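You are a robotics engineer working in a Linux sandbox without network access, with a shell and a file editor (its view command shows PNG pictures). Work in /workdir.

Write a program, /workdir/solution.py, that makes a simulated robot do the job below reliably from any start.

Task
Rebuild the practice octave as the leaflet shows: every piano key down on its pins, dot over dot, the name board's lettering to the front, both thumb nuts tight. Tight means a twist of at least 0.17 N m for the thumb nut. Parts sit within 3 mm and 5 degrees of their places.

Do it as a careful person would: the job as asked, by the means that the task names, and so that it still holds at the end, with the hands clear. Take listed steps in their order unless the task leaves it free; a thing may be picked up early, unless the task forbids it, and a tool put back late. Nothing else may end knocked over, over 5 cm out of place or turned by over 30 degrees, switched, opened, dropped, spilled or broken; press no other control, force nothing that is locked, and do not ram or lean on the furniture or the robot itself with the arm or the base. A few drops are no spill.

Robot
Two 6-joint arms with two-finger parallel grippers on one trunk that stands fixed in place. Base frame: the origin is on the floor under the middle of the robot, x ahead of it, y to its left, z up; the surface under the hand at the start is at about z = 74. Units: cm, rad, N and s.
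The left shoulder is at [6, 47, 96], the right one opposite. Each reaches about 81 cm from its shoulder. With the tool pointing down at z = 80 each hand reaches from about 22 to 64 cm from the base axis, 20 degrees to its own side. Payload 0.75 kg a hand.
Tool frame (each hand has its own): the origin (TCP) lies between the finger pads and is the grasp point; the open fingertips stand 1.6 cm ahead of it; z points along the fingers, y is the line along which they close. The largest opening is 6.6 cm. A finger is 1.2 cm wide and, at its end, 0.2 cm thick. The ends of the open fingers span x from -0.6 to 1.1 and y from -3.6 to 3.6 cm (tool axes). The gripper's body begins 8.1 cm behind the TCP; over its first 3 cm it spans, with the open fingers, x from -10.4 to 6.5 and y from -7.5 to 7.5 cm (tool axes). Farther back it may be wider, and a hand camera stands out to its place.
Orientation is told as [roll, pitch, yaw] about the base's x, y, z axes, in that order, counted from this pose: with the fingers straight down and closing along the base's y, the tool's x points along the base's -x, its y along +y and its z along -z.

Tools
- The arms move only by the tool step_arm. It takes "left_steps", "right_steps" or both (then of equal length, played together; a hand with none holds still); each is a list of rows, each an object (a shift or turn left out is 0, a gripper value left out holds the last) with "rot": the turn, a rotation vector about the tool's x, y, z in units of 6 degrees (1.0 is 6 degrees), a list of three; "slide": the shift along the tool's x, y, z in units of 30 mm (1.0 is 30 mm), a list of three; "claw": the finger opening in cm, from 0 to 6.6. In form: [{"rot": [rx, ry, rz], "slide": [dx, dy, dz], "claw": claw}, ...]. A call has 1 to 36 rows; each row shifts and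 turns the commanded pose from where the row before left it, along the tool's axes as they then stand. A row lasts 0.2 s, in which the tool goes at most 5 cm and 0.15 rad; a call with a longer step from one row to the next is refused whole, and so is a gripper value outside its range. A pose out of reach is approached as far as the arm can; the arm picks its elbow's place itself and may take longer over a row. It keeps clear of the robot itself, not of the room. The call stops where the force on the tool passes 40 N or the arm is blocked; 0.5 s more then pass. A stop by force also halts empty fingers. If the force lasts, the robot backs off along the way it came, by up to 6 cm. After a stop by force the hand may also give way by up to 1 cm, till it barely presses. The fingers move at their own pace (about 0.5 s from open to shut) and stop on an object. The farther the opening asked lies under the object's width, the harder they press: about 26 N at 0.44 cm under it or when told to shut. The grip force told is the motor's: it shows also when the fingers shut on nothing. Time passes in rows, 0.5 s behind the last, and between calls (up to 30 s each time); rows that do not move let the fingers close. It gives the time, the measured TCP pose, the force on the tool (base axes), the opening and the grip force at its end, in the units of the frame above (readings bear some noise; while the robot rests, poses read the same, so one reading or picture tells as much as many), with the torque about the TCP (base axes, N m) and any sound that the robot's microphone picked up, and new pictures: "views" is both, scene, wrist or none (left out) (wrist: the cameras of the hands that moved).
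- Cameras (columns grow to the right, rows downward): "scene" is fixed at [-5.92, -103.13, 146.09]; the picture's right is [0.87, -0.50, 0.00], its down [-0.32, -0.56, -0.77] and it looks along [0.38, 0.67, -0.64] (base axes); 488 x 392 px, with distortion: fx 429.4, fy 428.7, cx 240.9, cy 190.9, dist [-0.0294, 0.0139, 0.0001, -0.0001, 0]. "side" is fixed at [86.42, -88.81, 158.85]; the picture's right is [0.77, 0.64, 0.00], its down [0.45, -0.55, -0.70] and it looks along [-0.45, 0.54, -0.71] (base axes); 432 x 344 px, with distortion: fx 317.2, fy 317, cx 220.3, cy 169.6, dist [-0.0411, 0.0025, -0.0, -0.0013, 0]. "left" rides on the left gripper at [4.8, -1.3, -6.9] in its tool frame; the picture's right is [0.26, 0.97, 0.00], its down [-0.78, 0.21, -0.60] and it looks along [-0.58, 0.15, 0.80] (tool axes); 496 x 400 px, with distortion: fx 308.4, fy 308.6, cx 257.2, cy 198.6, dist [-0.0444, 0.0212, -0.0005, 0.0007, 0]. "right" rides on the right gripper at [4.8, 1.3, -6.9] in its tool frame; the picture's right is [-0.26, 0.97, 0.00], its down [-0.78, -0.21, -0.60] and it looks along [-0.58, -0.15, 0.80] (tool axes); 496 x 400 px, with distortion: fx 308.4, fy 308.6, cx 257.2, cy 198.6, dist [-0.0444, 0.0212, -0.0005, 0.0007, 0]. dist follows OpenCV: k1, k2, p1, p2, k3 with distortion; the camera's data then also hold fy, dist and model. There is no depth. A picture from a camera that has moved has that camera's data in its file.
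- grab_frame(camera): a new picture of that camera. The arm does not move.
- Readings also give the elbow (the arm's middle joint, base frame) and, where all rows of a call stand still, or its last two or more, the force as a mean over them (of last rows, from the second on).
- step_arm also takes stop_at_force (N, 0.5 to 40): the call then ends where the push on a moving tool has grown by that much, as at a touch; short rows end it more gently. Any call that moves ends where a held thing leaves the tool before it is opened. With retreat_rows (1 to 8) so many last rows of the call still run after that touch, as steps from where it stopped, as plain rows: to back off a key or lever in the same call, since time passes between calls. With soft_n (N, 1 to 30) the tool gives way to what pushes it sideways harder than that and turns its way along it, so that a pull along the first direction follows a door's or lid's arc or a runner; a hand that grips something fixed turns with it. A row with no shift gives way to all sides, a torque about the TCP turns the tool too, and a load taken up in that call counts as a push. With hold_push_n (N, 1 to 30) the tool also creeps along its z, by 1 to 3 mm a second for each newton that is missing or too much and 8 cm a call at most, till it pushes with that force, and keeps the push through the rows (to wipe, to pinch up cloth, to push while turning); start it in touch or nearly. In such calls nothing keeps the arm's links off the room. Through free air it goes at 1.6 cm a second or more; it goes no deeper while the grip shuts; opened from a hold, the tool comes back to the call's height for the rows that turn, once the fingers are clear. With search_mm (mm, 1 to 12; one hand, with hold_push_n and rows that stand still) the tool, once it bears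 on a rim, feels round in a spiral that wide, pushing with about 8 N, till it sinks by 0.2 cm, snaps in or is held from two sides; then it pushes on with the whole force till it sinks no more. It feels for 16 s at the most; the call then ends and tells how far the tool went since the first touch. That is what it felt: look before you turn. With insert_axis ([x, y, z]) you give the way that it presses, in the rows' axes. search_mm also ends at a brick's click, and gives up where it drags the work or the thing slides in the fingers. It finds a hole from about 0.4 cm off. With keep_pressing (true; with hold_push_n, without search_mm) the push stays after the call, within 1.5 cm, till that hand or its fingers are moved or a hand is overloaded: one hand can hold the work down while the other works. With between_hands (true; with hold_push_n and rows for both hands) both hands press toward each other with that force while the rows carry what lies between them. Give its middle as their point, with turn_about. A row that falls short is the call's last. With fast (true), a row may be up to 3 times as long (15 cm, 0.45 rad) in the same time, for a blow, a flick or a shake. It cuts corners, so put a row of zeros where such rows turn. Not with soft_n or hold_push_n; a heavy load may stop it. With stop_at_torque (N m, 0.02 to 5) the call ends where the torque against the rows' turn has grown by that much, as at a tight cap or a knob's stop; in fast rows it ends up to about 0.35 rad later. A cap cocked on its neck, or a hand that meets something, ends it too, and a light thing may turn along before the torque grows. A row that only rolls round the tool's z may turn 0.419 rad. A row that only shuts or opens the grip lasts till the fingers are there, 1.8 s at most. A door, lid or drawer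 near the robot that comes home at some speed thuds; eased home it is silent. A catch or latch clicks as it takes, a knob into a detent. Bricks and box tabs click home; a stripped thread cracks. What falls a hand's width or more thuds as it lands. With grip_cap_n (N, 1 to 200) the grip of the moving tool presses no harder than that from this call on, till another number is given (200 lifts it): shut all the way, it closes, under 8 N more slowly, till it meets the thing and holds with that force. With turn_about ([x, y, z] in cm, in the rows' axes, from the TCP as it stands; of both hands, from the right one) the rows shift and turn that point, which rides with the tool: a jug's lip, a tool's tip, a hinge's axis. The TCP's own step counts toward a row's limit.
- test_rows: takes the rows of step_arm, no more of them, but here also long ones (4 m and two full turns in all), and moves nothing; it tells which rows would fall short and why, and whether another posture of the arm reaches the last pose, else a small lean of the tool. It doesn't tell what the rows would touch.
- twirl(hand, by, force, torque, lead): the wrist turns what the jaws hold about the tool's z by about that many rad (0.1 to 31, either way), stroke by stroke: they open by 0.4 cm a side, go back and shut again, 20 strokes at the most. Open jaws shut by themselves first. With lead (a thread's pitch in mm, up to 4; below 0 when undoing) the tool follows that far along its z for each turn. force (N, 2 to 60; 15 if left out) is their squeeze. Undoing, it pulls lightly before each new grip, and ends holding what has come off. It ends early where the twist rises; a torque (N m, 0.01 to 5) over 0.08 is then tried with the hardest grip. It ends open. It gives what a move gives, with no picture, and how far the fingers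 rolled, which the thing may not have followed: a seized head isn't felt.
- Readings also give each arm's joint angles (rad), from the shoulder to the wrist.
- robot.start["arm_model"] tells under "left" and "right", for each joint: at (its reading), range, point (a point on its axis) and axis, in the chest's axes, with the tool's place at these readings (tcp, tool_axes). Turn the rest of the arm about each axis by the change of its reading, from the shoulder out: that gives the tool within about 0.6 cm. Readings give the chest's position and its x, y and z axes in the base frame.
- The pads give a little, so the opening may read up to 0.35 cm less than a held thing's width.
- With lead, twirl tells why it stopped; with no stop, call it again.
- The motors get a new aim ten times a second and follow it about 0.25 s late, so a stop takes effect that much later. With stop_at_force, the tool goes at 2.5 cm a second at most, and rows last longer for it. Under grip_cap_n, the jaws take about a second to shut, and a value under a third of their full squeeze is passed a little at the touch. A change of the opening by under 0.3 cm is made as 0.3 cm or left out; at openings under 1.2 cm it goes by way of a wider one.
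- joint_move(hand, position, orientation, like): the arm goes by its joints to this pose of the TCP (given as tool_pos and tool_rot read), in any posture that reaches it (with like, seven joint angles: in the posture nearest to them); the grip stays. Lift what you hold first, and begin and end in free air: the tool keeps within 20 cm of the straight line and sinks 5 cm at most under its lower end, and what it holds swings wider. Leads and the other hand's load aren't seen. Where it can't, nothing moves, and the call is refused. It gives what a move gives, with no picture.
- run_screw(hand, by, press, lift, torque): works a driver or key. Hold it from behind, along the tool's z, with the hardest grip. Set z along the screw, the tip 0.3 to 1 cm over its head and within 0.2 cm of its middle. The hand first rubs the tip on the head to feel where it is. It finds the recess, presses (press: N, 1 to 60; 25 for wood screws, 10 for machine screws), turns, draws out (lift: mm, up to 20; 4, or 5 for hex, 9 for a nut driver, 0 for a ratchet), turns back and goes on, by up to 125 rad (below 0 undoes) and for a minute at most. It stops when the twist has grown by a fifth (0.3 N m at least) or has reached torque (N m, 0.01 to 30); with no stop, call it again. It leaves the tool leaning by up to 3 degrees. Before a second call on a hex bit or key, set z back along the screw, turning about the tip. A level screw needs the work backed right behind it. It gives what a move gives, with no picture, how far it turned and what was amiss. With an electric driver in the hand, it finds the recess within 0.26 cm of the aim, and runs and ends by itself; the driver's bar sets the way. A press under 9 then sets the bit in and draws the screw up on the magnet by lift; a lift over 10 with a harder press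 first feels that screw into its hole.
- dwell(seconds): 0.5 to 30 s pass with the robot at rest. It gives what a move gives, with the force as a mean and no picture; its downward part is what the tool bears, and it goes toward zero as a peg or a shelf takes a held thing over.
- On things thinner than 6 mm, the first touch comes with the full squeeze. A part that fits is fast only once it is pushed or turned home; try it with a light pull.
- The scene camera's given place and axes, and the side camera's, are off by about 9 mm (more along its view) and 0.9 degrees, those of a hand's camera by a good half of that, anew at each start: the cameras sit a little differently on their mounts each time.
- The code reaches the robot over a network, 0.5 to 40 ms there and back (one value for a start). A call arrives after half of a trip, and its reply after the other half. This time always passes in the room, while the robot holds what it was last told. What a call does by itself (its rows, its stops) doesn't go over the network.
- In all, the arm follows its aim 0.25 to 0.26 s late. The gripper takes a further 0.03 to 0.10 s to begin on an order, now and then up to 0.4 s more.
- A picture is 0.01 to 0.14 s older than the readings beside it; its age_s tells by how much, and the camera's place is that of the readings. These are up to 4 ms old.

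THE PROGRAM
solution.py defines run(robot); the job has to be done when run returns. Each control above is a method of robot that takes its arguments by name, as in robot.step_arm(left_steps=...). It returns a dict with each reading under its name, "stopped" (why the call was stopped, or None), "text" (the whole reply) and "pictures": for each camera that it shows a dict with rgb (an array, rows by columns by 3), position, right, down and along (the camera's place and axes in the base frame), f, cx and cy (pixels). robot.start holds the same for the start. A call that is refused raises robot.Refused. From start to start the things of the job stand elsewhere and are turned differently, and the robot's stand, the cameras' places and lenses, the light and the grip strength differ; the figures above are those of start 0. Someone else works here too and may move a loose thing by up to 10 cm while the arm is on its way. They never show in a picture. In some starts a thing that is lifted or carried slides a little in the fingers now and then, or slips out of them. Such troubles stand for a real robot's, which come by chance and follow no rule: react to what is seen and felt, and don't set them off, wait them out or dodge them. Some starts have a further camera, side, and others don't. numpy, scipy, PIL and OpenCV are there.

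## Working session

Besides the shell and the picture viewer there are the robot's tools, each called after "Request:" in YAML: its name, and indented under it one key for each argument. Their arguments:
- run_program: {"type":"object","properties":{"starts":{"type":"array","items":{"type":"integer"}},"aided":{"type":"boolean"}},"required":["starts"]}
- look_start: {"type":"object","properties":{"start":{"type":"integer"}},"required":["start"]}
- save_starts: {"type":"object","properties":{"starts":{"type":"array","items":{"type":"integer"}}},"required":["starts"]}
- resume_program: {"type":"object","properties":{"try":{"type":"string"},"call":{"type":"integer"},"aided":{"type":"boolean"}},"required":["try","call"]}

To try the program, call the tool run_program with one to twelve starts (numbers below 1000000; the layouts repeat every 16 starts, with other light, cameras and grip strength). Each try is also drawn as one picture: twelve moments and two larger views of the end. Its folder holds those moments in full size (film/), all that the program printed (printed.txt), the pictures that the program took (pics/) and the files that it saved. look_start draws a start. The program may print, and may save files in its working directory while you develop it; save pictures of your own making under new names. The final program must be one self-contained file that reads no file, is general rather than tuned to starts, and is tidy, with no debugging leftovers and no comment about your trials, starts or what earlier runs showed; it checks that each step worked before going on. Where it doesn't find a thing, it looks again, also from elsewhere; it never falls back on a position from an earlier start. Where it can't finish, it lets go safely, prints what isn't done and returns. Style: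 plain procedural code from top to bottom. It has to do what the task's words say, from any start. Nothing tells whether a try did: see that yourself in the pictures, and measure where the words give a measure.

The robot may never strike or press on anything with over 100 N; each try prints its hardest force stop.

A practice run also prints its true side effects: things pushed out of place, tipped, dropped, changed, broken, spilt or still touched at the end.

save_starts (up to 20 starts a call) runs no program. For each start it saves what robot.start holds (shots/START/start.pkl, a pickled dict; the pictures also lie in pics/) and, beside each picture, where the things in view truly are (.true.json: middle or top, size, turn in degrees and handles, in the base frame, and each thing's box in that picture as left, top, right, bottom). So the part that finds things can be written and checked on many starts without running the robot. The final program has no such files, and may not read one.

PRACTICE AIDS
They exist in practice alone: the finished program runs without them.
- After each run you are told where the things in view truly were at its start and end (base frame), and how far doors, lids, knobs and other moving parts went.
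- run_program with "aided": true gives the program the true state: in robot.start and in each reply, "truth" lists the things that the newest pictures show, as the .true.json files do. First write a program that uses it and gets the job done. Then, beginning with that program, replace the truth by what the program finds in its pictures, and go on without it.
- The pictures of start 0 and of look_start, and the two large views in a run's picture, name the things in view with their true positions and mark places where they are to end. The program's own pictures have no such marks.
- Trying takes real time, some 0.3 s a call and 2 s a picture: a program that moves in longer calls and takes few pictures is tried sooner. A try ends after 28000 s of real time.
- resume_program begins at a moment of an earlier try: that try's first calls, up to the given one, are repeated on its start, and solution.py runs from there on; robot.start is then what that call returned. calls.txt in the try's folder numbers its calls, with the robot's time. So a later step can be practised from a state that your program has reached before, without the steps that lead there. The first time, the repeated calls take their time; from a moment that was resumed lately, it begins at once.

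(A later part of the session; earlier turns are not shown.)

```bash
cd /workdir && cat src/f_find.py src/g_survey.py
```

```text
# ---------------------------------------------------------------- finding things on maps seen from above

CELL = 0.3
MAP_XS, MAP_YS = np.arange(-12, 110, CELL), np.arange(-108, 84, CELL)
WORKTOP = ((10, 86), (-84, 60))
ALL_YAWS = np.arange(0, 2 * np.pi, 0.04)
TINT_AXES = np.array([[1, 1, 1], [1, -1, 0], [1, 1, -2]], np.float32) / np.array([[3], [1], [2]], np.float32)
TINT_SPREADS = {"table": (0.2, 0.04, 0.03), "white": (0.13, 0.04, 0.06), "black": (0.2, 0.035, 0.035),
                "mahogany": (0.2, 0.08, 0.06), "felt": (0.2, 0.05, 0.04), "wood": (0.14, 0.035, 0.05),
                "board": (0.17, 0.035, 0.05), "brass": (0.3, 0.055, 0.1)}
GLARE = 247  # a colour channel above this may truly be brighter


def cells_at(points):
    """Rows and columns on the maps."""
    cells = ((points[..., :2] - (MAP_XS[0], MAP_YS[0])) / CELL).astype(int)
    return cells[..., 0].clip(0, len(MAP_XS) - 1), cells[..., 1].clip(0, len(MAP_YS) - 1)


def patch(xs, ys):
    """The map cells between these bounds."""
    return np.outer(*((axis > low) & (axis < high) for axis, (low, high) in ((MAP_XS, xs), (MAP_YS, ys))))


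def patch_round(a, reach):
    return patch(*((value - reach, value + reach) for value in a[:2, 3]))


def open_pixels(shot):
    """Where a picture is not hidden by the fingers."""
    clear = np.ones(shot.picture["rgb"].shape[:2], np.float32)
    for corners in apply(inverse(shot.arm.mount), shot.fingers.corners):
        flat = corners[:, :2] / np.maximum(corners[:, 2:], 0.3)
        outline = flat * shot.picture["f"] + (shot.picture["cx"], shot.picture["cy"])
        cv2.fillConvexPoly(clear, cv2.convexHull(outline.astype(np.int32)), 0)
    return cv2.erode(clear, np.ones((11, 11)))


def raw_tints(shot):
    """Brightness and two hues of each pixel."""
    return np.log(cv2.GaussianBlur(shot.picture["rgb"].astype(np.float32), (0, 0), 0.7) + 15) @ TINT_AXES.T


def commonest_hue(shots):
    hues = np.concatenate([raw_tints(shot)[open_pixels(shot) > 0][::7, 1:] for shot in shots])
    counts, first, second = np.histogram2d(*hues.T, 100, ((-0.8, 0.2), (-0.4, 0.6)))
    i, j = np.unravel_index(cv2.GaussianBlur(counts, (0, 0), 3).argmax(), counts.shape)
    return np.array([first[i], second[j]]) + 0.005


@functools.lru_cache(8)
def tints(shot):
    """The picture's tints, evened out by those of the table in it."""
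    tint, table = raw_tints(shot), TINT_AXES @ LOG_PAINTS[PAINT["table"]]
    levels = tint[(np.abs(tint[..., 1:] - shot.arm.table_hue).max(2) < 0.06) & (open_pixels(shot) > 0), 0]
    return (tint + table - np.r_[np.median(levels) if len(levels) > 500 else table[0], shot.arm.table_hue]).astype(np.float32)


def tint_miss(tint, colours, logs):
    """How far the tints of pixels with these colours lie from paints, allowing for glare."""
    miss = tint - logs.astype(np.float32) @ TINT_AXES.T
    glaring = (colours > GLARE).any(-1)
    channels = miss[glaring] @ np.linalg.inv(TINT_AXES).T
    miss[glaring] = np.where(colours[glaring] > GLARE, channels.max(1, keepdims=True), channels) @ TINT_AXES.T
    return miss


def likeness(shot, paint, pixels):
    miss = tint_miss(tints(shot)[pixels], shot.picture["rgb"][pixels], LOG_PAINTS[PAINT[paint]])
    return 1 / (1 + np.exp(np.minimum(miss ** 2 @ (0.5 / np.float32(TINT_SPREADS.get(paint, (0.2, 0.12, 0.14))) ** 2), 30) - 3.5))


def expected_paints(shot, things):
    """The paint that the things would show at each pixel."""
    picture = shot.picture
    height, width = picture["rgb"].shape[:2]
    pixels = np.dstack(np.meshgrid(np.arange(1.5, width, 4), np.arange(1.5, height, 4)))
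    lens = np.array([[picture["f"], 0, picture["cx"]], [0, picture["f"], picture["cy"]], Z])
    flat = cv2.undistortPoints(pixels.reshape(-1, 1, 2), lens, np.array(picture.get("dist", np.zeros(5))))[:, 0]
    paints = cast(bodies_in(shot, things)[1] + masks_in(shot), flat).paint.reshape(pixels.shape[:2])
    return cv2.resize(paints.astype(np.uint8), (width, height), interpolation=cv2.INTER_NEAREST)


def likenesses(shot, paints, expected, stray):
    """How much each pixel looks like each of the paints.

    What shows its expected paint counts as table, and half as itself. What does not counts as any paint by the share stray.
    """
    alike = {"table": np.zeros(expected.shape, np.float32)}
    for number in np.unique(expected):
        alike["table"][expected == number] = likeness(shot, list(PAINTS)[number], expected == number)
    for paint in paints - {"table"}:
        alike[paint] = np.maximum(likeness(shot, paint, ...), stray * (1 - alike["table"]))
        np.minimum(alike[paint], 0.5, out=alike[paint], where=expected == PAINT[paint])
    return alike


def make_maps(shots, layers, known=(), stray=0.0):
    """For each (height, paint): how much each cell at that height looks like the paint.

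    A cell counts as table if any shot shows the table through it; of what the shelf hides, nothing is known.
    """
    maps = np.zeros((len(layers), len(MAP_XS), len(MAP_YS)), np.float32)
    weights = {height: np.zeros(maps.shape[1:], np.float32) for height, paint in layers}
    unseen = {height: np.ones(maps.shape[1:], bool) for height in weights}
    for shot in shots:
        expected, clear, camera = expected_paints(shot, known), open_pixels(shot), camera_pose(shot)
        alike, past_shelf = likenesses(shot, {paint for height, paint in layers}, expected, stray), clear * (expected != PAINT["shelf"])
        near = tuple(slice(*np.searchsorted(axis, (middle - 45, middle + 45))) for axis, middle in zip((MAP_XS, MAP_YS), camera[:2, 3]))
        xs, ys = np.meshgrid(MAP_XS[near[0]], MAP_YS[near[1]], indexing="ij")
        for level in weights:
            points = np.float32(apply(inverse(camera), np.dstack([xs, ys, np.full(xs.shape, level)])))
            pixels = to_pixels(shot.picture, points[..., :2] / np.maximum(points[..., 2:], 0.1))
            seen, shown = (cv2.remap(mask, *pixels, cv2.INTER_NEAREST) for mask in (clear, past_shelf if level < SHELF else clear))
            steep = shown * ((camera[2, 3] - level) / np.linalg.norm(points, axis=2)) ** 4
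            weights[level][near] += steep
            unseen[level][near] &= seen == 0
            for layer, (height, paint) in zip(maps, layers):
                if height == level:
                    value = cv2.remap(alike[paint], *pixels, cv2.INTER_LINEAR)
                    layer[near] = np.maximum(layer[near], value * seen) if paint == "table" else layer[near] + value * steep
    for layer, (height, paint) in zip(maps, layers):
        layer[:] = layer + 0.4 * unseen[height] if paint == "table" else (layer + 0.004) / (weights[height] + 0.01)
    return maps


def stencil(form, rest):
    """Points on and around the top of a shape that lies in the pose rest: places, layers on the maps and weights."""
    corners = apply(rest, form.corners.reshape(-1, 3))
    spans = [np.linspace(low + 0.3, high - 0.3, min(int((high - low) / 1.2), 9) * 2 + 3)
             for low, high in zip(corners.min(0)[:2], corners.max(0)[:2])]
    points = np.array(list(itertools.product(*(np.r_[span[0] - 0.9, span, span[-1] + 0.9] for span in spans))))
    met = cast([(form, pose((0, 0, 9000), DOWN) @ rest)], points * [-1, 1] / (9000 - corners[:, 2].max()))
    inside = met.body == 0
    distance = np.linalg.norm(points[:, None] - points[inside], axis=2)
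    heights = np.round((9000 - met.depth[inside][distance.argmin(1)] - 0.2) / 0.6) * 0.6 + 0.2
    around = ~inside & (distance.min(1) > 0.8)
    kept = inside | around
    layers = [(round(height, 1), list(PAINTS)[paint]) for height, paint in zip(heights[kept], met.paint[kept])]
    weights = np.where(inside, 0.65 / inside.sum(), 0.35 / around.sum())
    return Record(points=points[kept], layers=layers, weights=weights[kept].astype(np.float32), rest=rest)


def search(shots, stencils, area, yaws, count, known=(), stray=0.0):
    """For each stencil the best places in the area, as (score, pose)."""
    layers = sorted({layer for item in stencils for layer in item.layers})
    maps = make_maps(shots, layers, known, stray)
    results = []
    for item in stencils:
        numbers = np.array([layers.index(layer) for layer in item.layers])
        central = {n for n in numbers[np.linalg.norm(item.points, axis=1) < 1.3] if layers[n][1] != "table"}
        seeds = np.flatnonzero(area & np.any([maps[n] > 0.41 for n in central], axis=0))
        best, best_yaw = np.zeros((2, len(seeds)))
        for yaw in yaws:
            rows, columns = np.round(item.points @ turn(Z * yaw)[:2, :2].T / CELL).astype(int).T
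            jumps = numbers * area.size + rows * len(MAP_YS) + columns
            scores = sum(weight * maps.ravel()[seeds + jump] for jump, weight in zip(jumps, item.weights))
            best, best_yaw = np.maximum(scores, best), np.where(scores > best, yaw, best_yaw)
        places, found = np.c_[MAP_XS[seeds // len(MAP_YS)], MAP_YS[seeds % len(MAP_YS)]], []
        while len(found) < count and best.any():
            n = best.argmax()
            a = flat_pose(*places[n], 0, best_yaw[n])
            found.append((float(best[n]), a @ item.rest))
            best[(np.abs((places - places[n]) @ a[:2, :2]) < item.points.max(0) * [0.8, 1]).all(1)] = 0
        results.append(found)
    return results


# ---------------------------------------------------------------- the first look round

FRAME_AREA = ((14, 45), (-44, 16))


def find_frame(bench, arm, shots):
    """Finds the frame in one arm's shots and with it that arm's joint offsets; where it is known about, it is sought there."""
    frame, offsets, pattern = bench.frame, arm.offsets, stencil(bench.frame.form, pose(Z * TABLE))
    hits, area = [], patch(*FRAME_AREA)
    if frame.pose is not None:
        hits, area = [(1.0, frame.pose, shot) for shot in shots], patch_round(frame.pose, 7)
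    hits += [(*hit, shot) for shot in shots for hit in search([shot], [pattern], area, np.arange(-0.4, 0.41, 0.04), 2)[0]]
    hits.sort(key=lambda hit: -hit[0])
    for aside, (score, a, first) in itertools.product((0, KEY_PITCH, -KEY_PITCH), hits[:8]):
        frame.pose, arm.offsets = shifted(a, Y * aside), offsets
        for shot in shots:
            shot.slack = np.zeros(6)
        for chosen in ([first], shots):
            match = refine(chosen, [frame], {frame: lying(frame.pose, 10, 0.3)}, WIDE, [arm])[frame]
            if match.share < 0.35:
                break
        else:
            return frame.pose
    frame.pose, arm.offsets = None, np.zeros(6)
    raise Setback("the frame is not in sight")


def join_arms(bench, seen):
    """Turns each arm about its shoulder till both see the frame in one place."""
    swings = [np.r_[np.cross(Z, a[:3, 3] - arm.shoulder)[:2], 25] for arm, a in zip(bench.arms, seen)]
    apart = gap(*seen)[[0, 1, 5]] * [1, 1, 25]
    angles = np.linalg.lstsq(np.c_[swings[0], -swings[1]], apart, rcond=None)[0]
    for arm, angle in zip(bench.arms, angles):
        arm.offsets = arm.offsets + angle * np.eye(6)[0]
    first = bench.arms[0]
    bench.frame.pose = pose(first.shoulder, turn(Z * angles[0])) @ pose(-first.shoulder) @ seen[0]


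def footprint(form, a, margin=0.0):
    return cv2.convexHull(np.float32([corner[:2] + margin * np.array(side) for corner in apply(a, form.corners.reshape(-1, 3))
                                      for side in ((1, 0), (0, 1), (-1, 0), (0, -1))]))


def uncovered(bench, outlines):
    """The map cells of the table that lie outside these footprints."""
    cells = bench.worktop.copy()
    for outline in outlines:
        rows, columns = cells_at(outline[:, 0])
        cv2.fillConvexPoly(cells, np.c_[columns, rows].astype(np.int32), 0)
    return cells


def top_of(thing):
    return apply(thing.pose, thing.form.corners)[..., 2].max()


def taken(bench, part, a):
    """Whether a good share of the room that the part would fill in the pose a belongs to another thing."""
    own = footprint(part.form, a)
    return any(cv2.intersectConvexConvex(own, footprint(thing.form, thing.pose))[0] > 0.3 * cv2.contourArea(own)
               and top_of(thing) > a[2, 3] + 0.5 for thing in bench.things
               if thing.pose is not None and thing not in (part, bench.platform))


def sample_tints(shots, things, part, points, normal):
    """Tints of points on one face of a part (NaN where hidden), from the shot that shows them best, and how well."""
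    best, found = 0, None
    for shot in shots:
        shown, bodies = bodies_in(shot, things)
        if part in shown:
            a = bodies[shown.index(part)][1]
            places = apply(a, points)
            flat = places[:, :2] / np.maximum(places[:, 2:], 0.1)
            clear = cast(bodies + masks_in(shot), flat).depth > places[:, 2] - 0.3
            clear &= colours_at(shot.picture, flat[None])[1][0]
            middle = places.mean(0)
            size = -(a[:3, :3] @ normal) @ middle / norm(middle) ** 2 * clear.mean() ** 2
            if size > best and clear.mean() > 0.6:
                best, found = size, cv2.remap(tints(shot), *to_pixels(shot.picture, flat[None]), cv2.INTER_LINEAR)[0]
                found[~clear] = np.nan
    return best, found


def dot_name(shots, things, key):
    """Which white key this is, by the colour of its dot; None where the dot does not show."""
    ring = [(-11.17 + 0.55 * np.cos(angle), 0.55 * np.sin(angle), 1.8) for angle in np.arange(18) * np.pi / 9]
    beside = [(-11.17 + ahead * x, aside * y, 1.8) for x, y in ((0.75, 0.8), (1.0, 0.55), (1.1, 0.1))
              for ahead in (1, -1) for aside in (1, -1)]
    size, found = sample_tints(shots, things, key, ring + beside, Z)
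    if size < 0.01:
        return None
    dot = found[:18] - np.nanmedian(found[18:], axis=0)
    dot = np.nanmedian(dot[np.argsort(-np.abs(dot).sum(1))[:12]], axis=0)
    known = (LOG_PAINTS[[PAINT[colour] for colour in WHITE_KEYS]] - LOG_PAINTS[PAINT["white"]]) @ TINT_AXES.T
    misses = np.hypot(np.angle((dot[1:] @ (1, 1j)) / (known[:, 1:] @ (1, 1j))), 0.7 * (dot[0] - 0.9 * known[:, 0]))
    return list(WHITE_KEYS)[misses.argmin()] + " key" if misses.min() < 0.4 and norm(dot[1:]) > 0.13 else None


def lettered_side(shots, things, board):
    """On which side of its y axis the name board has its gold lettering: 1, -1, or None where neither side shows."""
    sides = []
    for side in (1, -1):
        points = [(x, side * 0.51, z) for x in np.linspace(-4.5, 4.5, 70) for z in np.linspace(1.2, 2.7, 10)]
        size, found = sample_tints(shots, things, board, points, Y * side)
        if size > 0.006:
            low, high = np.nanpercentile(found[:, 2], (20, 92))
            sides.append((size, side if high - low > 0.1 else -side))
    return max(sides)[1] if sides else None


def underside(shots, things, bar):
    """Where the name board has its felt or the front strip its pin holes: 1 below, -1 on top, 0 where neither face shows."""
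    votes = [(0.0, 0)]
    for side, end in itertools.product((1, -1), (8, -8)):
        points = [(end + x / 10, y, bar.form.high[2] if side < 0 else SHADE) for y in (-0.15, 0, 0.15) for x in range(-15, 16)]
        size, found = sample_tints(shots, things, bar, points, -Z * side)
        if size > 0.008 and np.isfinite(found).all():
            pit = cv2.morphologyEx(found[:, 0].reshape(3, -1).copy(), cv2.MORPH_BLACKHAT, np.ones((1, 11)))[:, 5:-5].max()
            marked = np.median(found[:, 1]) > 0.06 if bar.kind == "name" else pit > 0.03 + 6 * size
            votes.append((3 * size, side) if marked else (size, -side))
    return max(votes)[1]


def best_shots(shots, point, count):
    """The shots that have the point nearest and well in view."""
    places = [apply(inverse(camera_pose(shot)), point) for shot in shots]
    costs = [norm(p) + 100 * (np.abs(p[:2]) > p[2] * np.array([0.7, 0.55])).any() for p in places]
    return [shots[n] for n in np.argsort(costs)[:count]]


def try_place(bench, shots, part, a):
    """Fits a part to the shots near the pose a; gives the share of its edges that were found."""
    part.pose = a
    chosen = [Record(**vars(shot)) for shot in best_shots(shots, a[:3, 3], 3)]
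    return refine(chosen, [part, *near(bench, part, 3)], {part: lying(a, 1.0, 0.08)}, WIDE[3:])[part].share


def settle(bench, shots, part, a):
    """The same, with tries farther along the part where the first does not convince, and a cheek block both ways round."""
    best = (-1, a)
    for along in (0, 1.6, -1.6, 3.2, -3.2):
        for yaw in (0, np.pi) if part.kind == "cheek" else (0,):
            share = try_place(bench, shots, part, nudged(a @ pose(X * along), np.r_[0, 0, 0, Z * yaw]))
            best = max(best, (share, part.pose), key=lambda item: item[0])
        if best[0] > 0.42 or part.kind == "nut":
            break
    share, part.pose = best
    return share


def near(bench, part, distance):
    outline = footprint(part.form, part.pose, distance)
    return [thing for thing in bench.things if thing is not part and thing.pose is not None
            and cv2.intersectConvexConvex(outline, footprint(thing.form, thing.pose))[0] > 0]


def locate(bench, shots):
    """Seeks the parts that stand upright on the table; a poor match counts only where there is no good one."""
    models = {part.kind: Record(**vars(part)) for part in bench.parts if part.pose is None}.values()
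    results = search(shots, [stencil(model.form, pose(Z * TABLE)) for model in models], patch(*WORKTOP), ALL_YAWS, 14)
    hits = sorted(((*hit, model) for model, found in zip(models, results) for hit in found if hit[0] > 0.5), key=lambda hit: -hit[0])
    for least, (score, a, model) in itertools.product((0.4, 0.25), hits):
        kin = ("white", "wide") if model.kind in ("white", "wide") else (model.kind,)
        wanted = [part for part in bench.parts if part.pose is None and part.kind in kin]
        if not wanted or taken(bench, model, a):
            continue
        part = wanted[0]
        if len(kin) > 1:
            probe = Record(**vars(model))
            share = settle(bench, shots, probe, a)
            name = dot_name(shots, [probe, *near(bench, probe, 10)], probe)
            named = [key for key in wanted if key.name == name]
            if not named:
                for key in wanted:
                    key.last_seen = probe.pose if key.last_seen is None and name is None and share > 0.25 else key.last_seen
                continue
            part = named[0]
            a = probe.pose @ pose(Y * (model.tail - part.tail))
        if settle(bench, shots, part, a) < least or taken(bench, part, part.pose):
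            part.pose = None
        elif part.kind == "name":
            orient(bench, shots, part)


def orient(bench, shots, bar):
    """Of the four poses in which a bar has the same outline, takes the likeliest that agrees with its marks."""
    before, things = bar.pose if bar.last_seen is None else bar.last_seen, [bar, *near(bench, bar, 10)]
    front = lettered_side(shots, things, bar) if bar.kind == "name" else 0
    below = underside(shots, things, bar) if bar.kind in ("name", "strip") else 0
    if front is None:
        return lose(bar)
    flips = [turned_over(bar, axis * np.pi) for axis in (0 * X, X, Y, Z)]
    alike = [bar.pose @ flip for flip in flips if front * flip[1, 1] >= 0 and below * flip[2, 2] >= 0]
    bar.pose = max(alike, key=lambda a: 2 * a[2, 2] + a[:3, 0] @ before[:3, 0])


# ---------------------------------------------------------------- finding a part that has fallen or been moved

ON_TABLE, ON_SHELF = ((0, TABLE),), ((0, SHELF),)  # pitch and level
ON_THINGS = (*itertools.product((0,), TABLE + np.array([1.7, 3.2, 4.7])),
             *itertools.product((0.12, -0.12, 0.24, -0.24), (TABLE, TABLE + 2.2)))
ANY_WAY = np.array([1.0, 1.0, 1.0, 0.25, 0.08, 0.08])
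NUT_ANY_WAY = np.array([1.0, 1.0, 1.0, 0.25, 0.25, 1e-3])
SURE, LIKELY = 0.38, 0.25


def over_shelf(a):
    return a[0, 3] < SHELF_EDGE + 3 and a[2, 3] > SHELF - 1


def sides_of(part):
    """The sides on which a part can be told to lie; a nut also rests aslant, on its neck and its rim."""
    return {"strip": (0, 1), "rail": (0, 1), "nut": (0, 0.45, 1, 2)}.get(part.kind, range(4))


def colour_gain(shots, part, others):
    """By how much the colours where a part would show agree better with it than with its absence."""
    points = part_points(part)[::1 + 2 * int(part.form.high[0] > 8)]
    middles = np.array([section(part, along)[0] for along in points[:, 0]])
    points = np.vstack([middles + 0.6 * (points - middles) * way for way in ((1, 1, 1), (1, 1, 0), (1, 0, 1))])
    gains = []
    for shot in shots:
        shown, bodies = bodies_in(shot, [part, *others])
        if part in shown:
            places = apply(bodies[0][1], points)
            flat = places[:, :2] / np.maximum(places[:, 2:], 0.1)
            tint = cv2.remap(tints(shot), *to_pixels(shot.picture, flat[None]), cv2.INTER_LINEAR)[0]
            present, absent = (cast(bodies[first:] + masks_in(shot), flat) for first in (0, 1))
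            colours, inside = (item[0] for item in colours_at(shot.picture, flat[None]))
            misses = [tint_miss(tint, colours, shaded(met, camera_pose(shot)[2, :3])) / (0.4, 0.09, 0.1) for met in (present, absent)]
            gain = np.subtract(*((1 + (miss ** 2).sum(1) / 3) ** -2 for miss in misses))
            gains += list(gain[inside & (present.body == 0)])
    return sum(gains) / (len(gains) + 5)


def judge(bench, shots, part, a, schedule):
    """Fits a part near the pose a, free to tilt; gives how well it matches there, and the pose."""
    probe = Record(**{**vars(part), "pose": a})
    others, shots = near(bench, probe, 6), best_shots(shots, a[:3, 3], 4)
    match = refine(shots, [probe, *others], {probe: NUT_ANY_WAY if part.kind == "nut" else ANY_WAY}, schedule, slack=None)[probe]
    spine = apply(probe.pose, [section(part, along)[0] for along in np.linspace(-0.9, 0.9, 13) * part.form.high[0]])
    sunk = clearance(bench, spine) < -0.3 or apply(probe.pose, part_points(part))[:, 2].min() < TABLE - 0.5
    borne = spine[6, 2] > SHELF if spine[6, 0] < SHELF_EDGE else bench.worktop[cells_at(spine[6])]
    colours = np.clip(4 * colour_gain(shots, probe, others), 0.1, 1)
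    return (0.7 * match.overall + 0.3 * match.share) * colours * bool(borne and not sunk), probe.pose


def variants(part, a):
    """The part on the same line as in the pose a: on each of its sides, and either way round."""
    yaws = (0,) if part.kind in BARS else (0, np.pi)
    return [a @ turned_over(part, Z * yaw) @ turned_over(part, X * side * np.pi / 2) for yaw in yaws for side in sides_of(part)]


def round_patches(bench, shots, area):
    """Poses on top of the frame where a round patch of a nut's size stands out from what is round it."""
    places = np.argwhere(area & patch_round(bench.frame.pose @ pose(X * 12), 15)) * CELL + (MAP_XS[0], MAP_YS[0])
    if not len(places) or not shots:
        return []
    met = cast([(thing.form, pose((0, 0, 9000), DOWN) @ thing.pose) for thing in [bench.frame, *bench.parts]
                if thing is bench.frame or thing.base], places * [-1, 1] / (9000 - TABLE - 4))
    places = np.c_[places, np.where(met.body < 0, TABLE, 9000 - met.depth)]
    ring, contrast = np.array([(np.cos(angle), np.sin(angle)) for angle in np.arange(16) * np.pi / 8]), 0
    for shot in shots:
        middles = apply(inverse(camera_pose(shot)), places + Z * 0.8)[:, None]
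        pixels = [to_pixels(shot.picture, (middles[..., :2] + radius * ring) / np.maximum(middles[..., 2:], 0.1)) for radius in (0.8, 1.6)]
        steps = np.subtract(*(cv2.remap(tints(shot), *where, cv2.INTER_LINEAR) for where in pixels)) / (0.2, 0.06, 0.08)
        contrast += np.minimum(np.abs(np.median(steps, axis=1)).sum(1), 2) * cv2.remap(open_pixels(shot), *pixels[1], 0).min(1)
    found = []
    while len(found) < 12:
        found.append(pose(places[contrast.argmax()]))
        contrast[np.linalg.norm(places - found[-1][:3, 3], axis=1) < 1.5] = 0
    return found


def best_pose(bench, shots, part, area):
    """Seeks one part whichever way it lies, on the table or on other things; gives how well it matches and the pose."""
    tried, outlines = [(0.0, part.last_seen)], [footprint(thing.form, thing.pose) for thing in bench.things if thing.pose is not None]
    searches = [(ON_TABLE, uncovered(bench, outlines) > 0), (ON_THINGS, patch((SHELF_EDGE, np.inf), WORKTOP[1]) & (bench.worktop > 0))]
    if part.last_seen is not None and over_shelf(part.last_seen):
        searches.insert(0, (ON_SHELF, patch((0, SHELF_EDGE), WORKTOP[1])))
    for tilts, cells in searches:
        patterns = [stencil(part.form, shifted(tilted(part, side, pitch), Z * level)) for side in sides_of(part) for pitch, level in tilts]
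        results = search(shots, patterns, area & cells, ALL_YAWS, 3, bench.things, 0.55 * (tilts is ON_TABLE))
        hits = sorted(sum(results, []), key=lambda hit: -hit[0])
        seeds, lines = [], []
        for score, a in hits:
            line = apply(a, [(along * part.form.high[0], 0, part.form.high[2] / 2) for along in (1, -1)])
            if len(lines) < 7 and all(min(np.abs(line - other).max(), np.abs(line[::-1] - other).max()) > 1.3 for other in lines):
                lines.append(line)
                seeds += variants(part, a)
        if part.last_seen is not None:
            seeds += [part.last_seen, *near_place(bench, part)] * (tilts is ON_TABLE)
        if part.kind == "nut" and tilts is ON_THINGS:
            seeds += [a @ tilted(part, side, 0) for a in round_patches(bench, shots, area) for side in (0, 1, 2)]
        rough = sorted((judge(bench, shots, part, a, WIDE[2:5]) for a in seeds), key=lambda item: -item[0])
        better = [judge(bench, shots, part, a @ pose(X * along), WIDE[3:]) for score, a in rough[:3]
                  for along in (0, 1.2, -1.2)[:1 if part.kind == "nut" else 3]]
        tried += [item for item in better if fits_name(bench, shots, part, item[1])]
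        best = max(tried, key=lambda item: item[0])
        if best[0] > SURE and tilts is not ON_SHELF:
            again = [judge(bench, shots, part, a, WIDE[2:]) for a in variants(part, best[1])[1:]]
            return max([best, *again], key=lambda item: item[0])
    return best


def near_place(bench, part):
    """Poses in which the part would be in its place or hang over it."""
    return [bench.frame.pose @ part.place @ pose(Z * (height + abs(pitch) * part.form.high[0]), turn(Y * pitch))
            for height in (0, 1.5) for pitch in (0, 0.06, -0.06, 0.12, -0.12)]


def fits_name(bench, shots, part, a):
    """Whether nothing tells against this being the part: a white key must not show another's dot."""
    probe = Record(**{**vars(part), "pose": a})
    return part.kind not in ("white", "wide") or dot_name(shots, [probe, *near(bench, probe, 10)], probe) in (part.name, None)


def lay(bench, shots, part, a):
    """Takes the pose a as the part's; one that leans on nothing or is nearly level is made to rest on the table or the shelf."""
    part.pose, middle, tried = a, section(part, 0.0)[0], []
    alone = clearance(bench, apply(a, part_points(part)), [part, bench.platform]) > 0.9
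    alone, sides = alone and all(other.pose is not None for other in bench.parts), sides_up(part, 0.3)
    if part.kind == "nut":
        a, sides, alone = nut_lie(a)[0], sides_of(part), alone or apply(a, part_points(part))[:, 2].min() < TABLE + 0.55
    for side in sides:
        rest = resting(part, side)
        rest = flat_pose(0, 0, SHELF if over_shelf(a) else TABLE, yaw_of(a @ inverse(rest))) @ rest
        rest = shifted(rest, apply(a - rest, middle) * [1, 1, 0])
        if alone or np.abs(apply(rest - a, part_points(part))[:, 2]).max() < 0.55:
            tried.append((try_place(bench, shots, part, rest), part.pose))
    part.pose, part.askew = max(tried, key=lambda item: item[0], default=(0, a))[1], not tried


def adopt(bench, shots, part, a):
    """Takes in that the part was found in the pose a; if that is its place, it counts as put on the frame."""
    lay(bench, shots, part, a)
    if part.kind in BARS:
        orient(bench, shots, part)
    if part.pose is None or part.pose[2, 2] < 0.95:
        return
    corners = apply(inverse(bench.frame.pose @ part.place) @ part.pose, part.form.corners)
    if (corners > part.form.low - 0.45).all() and (corners < part.form.high + 0.45 + Z * 0.5 * (part.kind == "nut")).all():
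        part.base = bench.frame
```

```bash
cd /workdir && cat src/i_start.py && cat t_loc2.py sv.py two.sh
```

```text
# ---------------------------------------------------------------- getting to know the bench

FIRST_VIEWS = {  # x, y, z, yaw and pitch of the tool
    "right": ((28, -60, 100, 0.26, 0.25), (48, -60, 99, 0.26, 0.15), (50, -42, 99, 0.26, 0.1), (28, -42, 100, 0.26, 0.25),
              (26, -26, 100, 0.26, 0.25), (46, -24, 98, 0.26, 0.05), (27, -9, 100, 0.26, 0.25)),
    "left": ((28, 46, 100, -0.26, 0.25), (50, 44, 99, -0.26, 0.15), (49, 30, 99, -0.26, 0.15), (28, 32, 100, -0.26, 0.25),
             (28, 19, 100, -0.26, 0.25), (47, 17, 98, -0.26, 0.05), (45, 4, 98, -0.45, 0.05), (27, 5, 100, -0.26, 0.25)),
}


def set_up(robot):
    bench = Record(robot=robot, arms=[make_arm(robot.start, side) for side in ("right", "left")], parts=make_parts(),
                   frame=make_part("frame", "fixed", frame_solids()), platform=make_platform(),
                   backdrop=np.full((len(MAP_XS), len(MAP_YS)), 99.0), doubt=None, least_match=0.15, upset=False)
    bench.things = [bench.frame, bench.platform, *bench.parts]
    read_arms(bench, robot.start)
    return bench


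def sweep(bench, arm):
    """Shots of the arm's half of the table, each time from a little elsewhere."""
    make_way(bench, arm)
    shots, aside = [], (0, 5, -5)[arm.sweeps % 3]
    arm.sweeps += 1
    for x, y, z, yaw, pitch in FIRST_VIEWS[arm.side]:
        travel(bench, arm, drawn_in(arm, hand_pose((x, y + aside, z), yaw - aside / 20, pitch)), claw=6.6)
        shots.append(snap(bench, arm))
    return shots


def calibrate(bench):
    """Looks over the table with both hands, finds the frame and learns the errors of the joints and cameras."""
    shots, seen = [], []
    for arm in bench.arms:
        own = sweep(bench, arm)
        arm.mount = twist(np.median([mount_in(shot) for shot in own], axis=0))
        arm.table_hue = commonest_hue(own)
        if bench.frame.pose is None:
            find_frame(bench, arm, own[-3:])
        middle, close = apply(bench.frame.pose, (12, 0, BOARD)), []
        for turned, slant in ((0, 0.5), (-1.0, 0.3), (1.2, 0.2)):
            close += view(bench, arm, middle, heading(arm, middle) + turned, distance=24 + 3 * arm.sweeps, slant=slant)
        seen.append(find_frame(bench, arm, close + own[-1:]))
        shots += own + close
    join_arms(bench, seen)
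    refine(shots, [bench.frame, bench.platform], {bench.frame: lying(bench.frame.pose, 10, 0.3)}, MEDIUM, bench.arms)
    return shots


def loose_parts(bench):
    return [part for part in bench.parts if part.pose is not None and part.base is None and part.holder is None]


def freedom(part, shift, angle):
    """The spread of a loose part's pose: one that rests on a level top can only slide and turn."""
    return np.repeat([shift, angle], 3) * [1, 0.3, 0.3, 1, 0.5, 0.5] if part.askew else lying(part.pose, shift, angle)


def survey(bench):
    """Finds the frame and the parts."""
    shots = calibrate(bench)
    locate(bench, shots)
    spreads = {thing: lying(thing.pose, 1, 0.1) for thing in [bench.frame, *loose_parts(bench)]}
    matches = refine(shots, bench.things, spreads, FINE, bench.arms)
    for part in sorted(loose_parts(bench), key=lambda part: matches[part].overall):
        if taken(bench, part, part.pose):
            lose(part)
    map_table(bench, shots)
    bench.home = bench.frame.pose
    return True


def complete_survey(bench):
    """Seeks what the first look round missed; of parts that are alike, the leftmost is then meant for the leftmost place."""
    seek_all(bench)
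    for kind in ("black", "cheek", "nut"):
        alike = [part for part in loose_parts(bench) if part.kind == kind]
        for part, a in zip(alike, sorted((part.pose for part in alike), key=lambda a: -a[1, 3])):
            part.pose = a
    return True


def place_frame(bench, a):
    bench.frame.pose = a
    for part in bench.parts:
        if part.base:
            part.pose = a @ part.place


def check_frame(bench, match):
    if match.count > 200 and match.overall < bench.least_match:
        bench.doubt = match.overall
        raise Setback("the frame does not look as it should")


def seek_frame(bench):
    """Finds the frame anew, with what is on it, near where it was."""
    frame, before = bench.frame, bench.frame.pose
    middle = apply(before, (12, 0, BOARD))
    solids = frame.solids + [Record(points=apply(part.place, item.points), paint=item.paint, traced=False)
                             for part in bench.parts if part.base for item in part.solids]
    pattern, area = stencil(shape(solids), pose(Z * TABLE)), patch_round(before, 15)
    arms = sorted((arm for arm in bench.arms if not arm.held), key=lambda arm: norm(middle - arm.shoulder))
    for arm, distance in itertools.product(arms, (28, 38)):
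        shots = [shot for turned in (0, -0.8, 0.8) for shot in view(bench, arm, middle, heading(arm, middle) + turned, distance=distance)]
        tried = []
        for score, a in [(0, before), *search(shots, [pattern], area, yaw_of(before) + np.arange(-0.6, 0.61, 0.04), 1)[0]]:
            place_frame(bench, a)
            match = refine([Record(**vars(shot)) for shot in shots], bench.things, {frame: lying(a, 1, 0.05)}, WIDE)[frame]
            tried.append((min(match.overall, 1.3 * match.share), frame.pose))
        score, a = max(tried, key=lambda item: item[0])
        note("frame sought", [s for s, a in tried], gap(before, a))
        place_frame(bench, a if score > 0.25 else before)
        if score > 0.25:
            unmoved = bench.doubt and norm(gap(before, a) * [1, 1, 1, 20, 20, 20]) < 0.4
            bench.least_match, bench.doubt = 0.7 * bench.doubt if unmoved else 0.15, None
            return take_stock(bench, shots)
    raise Setback("the frame is not in sight")


def views_round(bench, a, length):
    """Shots of the place where a thing of this half length was in the pose a, and of what lies round it."""
    shots, middle = [], np.r_[a[:2, 3], 2 + (SHELF if over_shelf(a) else TABLE)]
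    arm = nearest_arm(bench, middle)
    for ahead, aside in ((0, 0), (-1, 0), (0, 1), (1, 0), (0, -1)):
        shift = turn(Z * yaw_of(a)) @ (ahead * max(length, 7), aside * 8, 0)
        yaw = np.arctan2(shift[1], shift[0]) if ahead else heading(arm, middle)
        shots += view(bench, arm, middle + shift, yaw, distance=25, slant=0.45)
    return shots


def absent(match):
    return match.count > 70 and match.overall < 0.14


def take_stock(bench, shots):
    """Fits the shots to what is known, and forgets the loose parts that are no longer where they were."""
    spreads = {part: freedom(part, 0.3, 0.02) for part in loose_parts(bench)}
    matches = refine(shots, bench.things, {bench.frame: lying(bench.frame.pose, 0.1, 0.005), **spreads}, MEDIUM)
    for part in spreads:
        if absent(matches[part]):
            note("absent", part.name, matches[part].overall, matches[part].share, matches[part].count)
            lose(part)


def seek(bench, part):
    """Looks for a part round where it was last seen, then over the whole table, and then round what looked like it there."""
    before, finds = part.last_seen, []
    for close, enough in ((True, SURE), (False, np.inf), (True, LIKELY)):
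        if close and part.last_seen is None:
            continue
        area = patch_round(part.last_seen, 18) if close else patch(*WORKTOP)
        shots = views_round(bench, part.last_seen, part.form.high[0]) if close else sum((sweep(bench, arm) for arm in bench.arms), [])
        take_stock(bench, shots)
        score, a = best_pose(bench, shots, part, area)
        note("sought", part.name, close, score, a is not None and untwist(a))
        finds += [Record(score=score, shots=shots, pose=a)] * close
        for find in sorted(finds, key=lambda find: -find.score):
            if find.score > enough and part.pose is None:
                adopt(bench, find.shots, part, find.pose)
        if part.pose is not None:
            break
        part.last_seen = a if score > 0.6 * LIKELY else part.last_seen
    part.sought = True
    part.unmoved = before is not None and part.pose is not None and np.abs(apply(part.pose - before, part_points(part))).max() < 0.5


def seek_all(bench):
    """Seeks the parts that have gone missing, since the hands could run into them."""
    for part in bench.parts:
        if part.pose is None and not part.sought:
            seek(bench, part)
# locate on cached surveys: python t_loc2.py K N [names]
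from sv import *
for name in (sys.argv[3:] or names())[int(sys.argv[1])::int(sys.argv[2])]:
    bench,shots=get(name); true=[p.pose for p in bench.parts]
    for p in bench.parts: p.pose=None
    t=time.process_time(); locate(bench,shots); out=[]
    for k,p in enumerate(bench.parts):
        if p.pose is None: out.append(f'{p.name}:None'); continue
        same=[a for q,a in zip(bench.parts,true) if q.name==p.name]
        d=min(norm((a-p.pose)[:2,3])+(0 if p.kind=='nut' else 10*abs(np.sin((yaw_of(a)-yaw_of(p.pose))/(1 if p.kind in('strip','rail') else 2)))) for a in same)
        if d>.8: out.append(f'{p.name}:{d:.1f}')
        if any(q.pose is not None and norm((q.pose-p.pose)[:2,3])<1.5 for q in bench.parts[:k]): out.append(f'{p.name}:DUP')
    print(name,'L',int(name.split('_')[1])%16,out,round(time.process_time()-t),flush=True)
# cached surveys of real runs: python sv.py K N  makes them; surveys() yields (name, bench with true poses, shots)
from st import *
import dev, lg, re
LAY=pickle.load(open('/workdir/tmp/layouts.pkl','rb'))
def make(run,start):
    bench=load_state(run,start,38); K=[]
    with open(lg.rundir(run,start)+'/looks.pk','rb') as f:
        while len(K)<18: K.append(pickle.load(f))
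    if K[-1]['n']>38: return
    jp=[k['shot']['picture']['rgb'] for k in K]; raw=[dict(k['shot']) for k in K]
    shots=unpack(bench,raw); true=[]
    for p in bench.parts: p.pose=None
    refine(shots,[bench.frame,bench.platform],{},MEDIUM)
    f,poses=LAY[start%16]; shares=[]
    for p,a in zip(bench.parts,poses): p.pose=bench.frame.pose@inverse(f)@a
    for p in bench.parts: shares.append(settle(bench,shots,p,p.pose))
    for r,s in zip(raw,shots): r['slack']=s.slack
    pickle.dump(dict(run=run,start=start,raw=raw,true=[p.pose for p in bench.parts],shares=shares),open(f'tmp/sv/{run}_{start}.pkl','wb'))
    print(run,start,[(p.name,round(s,2)) for p,s in zip(bench.parts,shares) if s<.3],flush=True)
def unpack(bench,raw):
    out=[]
    for r in raw:
        s=Record(**r); s.picture={**s.picture,'rgb':cv2.imdecode(s.picture['rgb'],1)}; s.arm=[a for a in bench.arms if a.side==r['arm']['side']][0]; s.fingers=finger_mask(s.opening); out.append(s)
    return out
def names(): return sorted(os.path.basename(f)[:-4] for f in glob.glob('/workdir/tmp/sv/*.pkl'))
def get(name):
    d=pickle.load(open(f'/workdir/tmp/sv/{name}.pkl','rb')); bench=load_state(d['run'],d['start'],38)
    for p,a in zip(bench.parts,d['true']): p.pose=a; p.last_seen=None
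    return bench,unpack(bench,d['raw'])
if __name__=='__main__':
    todo=sorted({tuple(map(int,re.search(r'(\d+)_start(\d+)',f).groups())) for f in glob.glob('runs/0[12]*/state_38.pkl')})
    todo=list({s:(r,s) for r,s in todo if r>=19}.values())
    for r,s in todo[int(sys.argv[1])::int(sys.argv[2])]:
        try: make(r,s)
        except Exception as e: print(r,s,'ERR',repr(e)[:100])
# two.sh script args : runs "script 0 2" and "script 1 2" side by side
cd /workdir; export OMP_NUM_THREADS=1 OPENBLAS_NUM_THREADS=1; s=$1; shift
python $s 0 2 "$@" > tmp/o0.txt 2>&1 & python $s 1 2 "$@" > tmp/o1.txt 2>&1; wait; sort tmp/o0.txt tmp/o1.txt > tmp/o.txt
```

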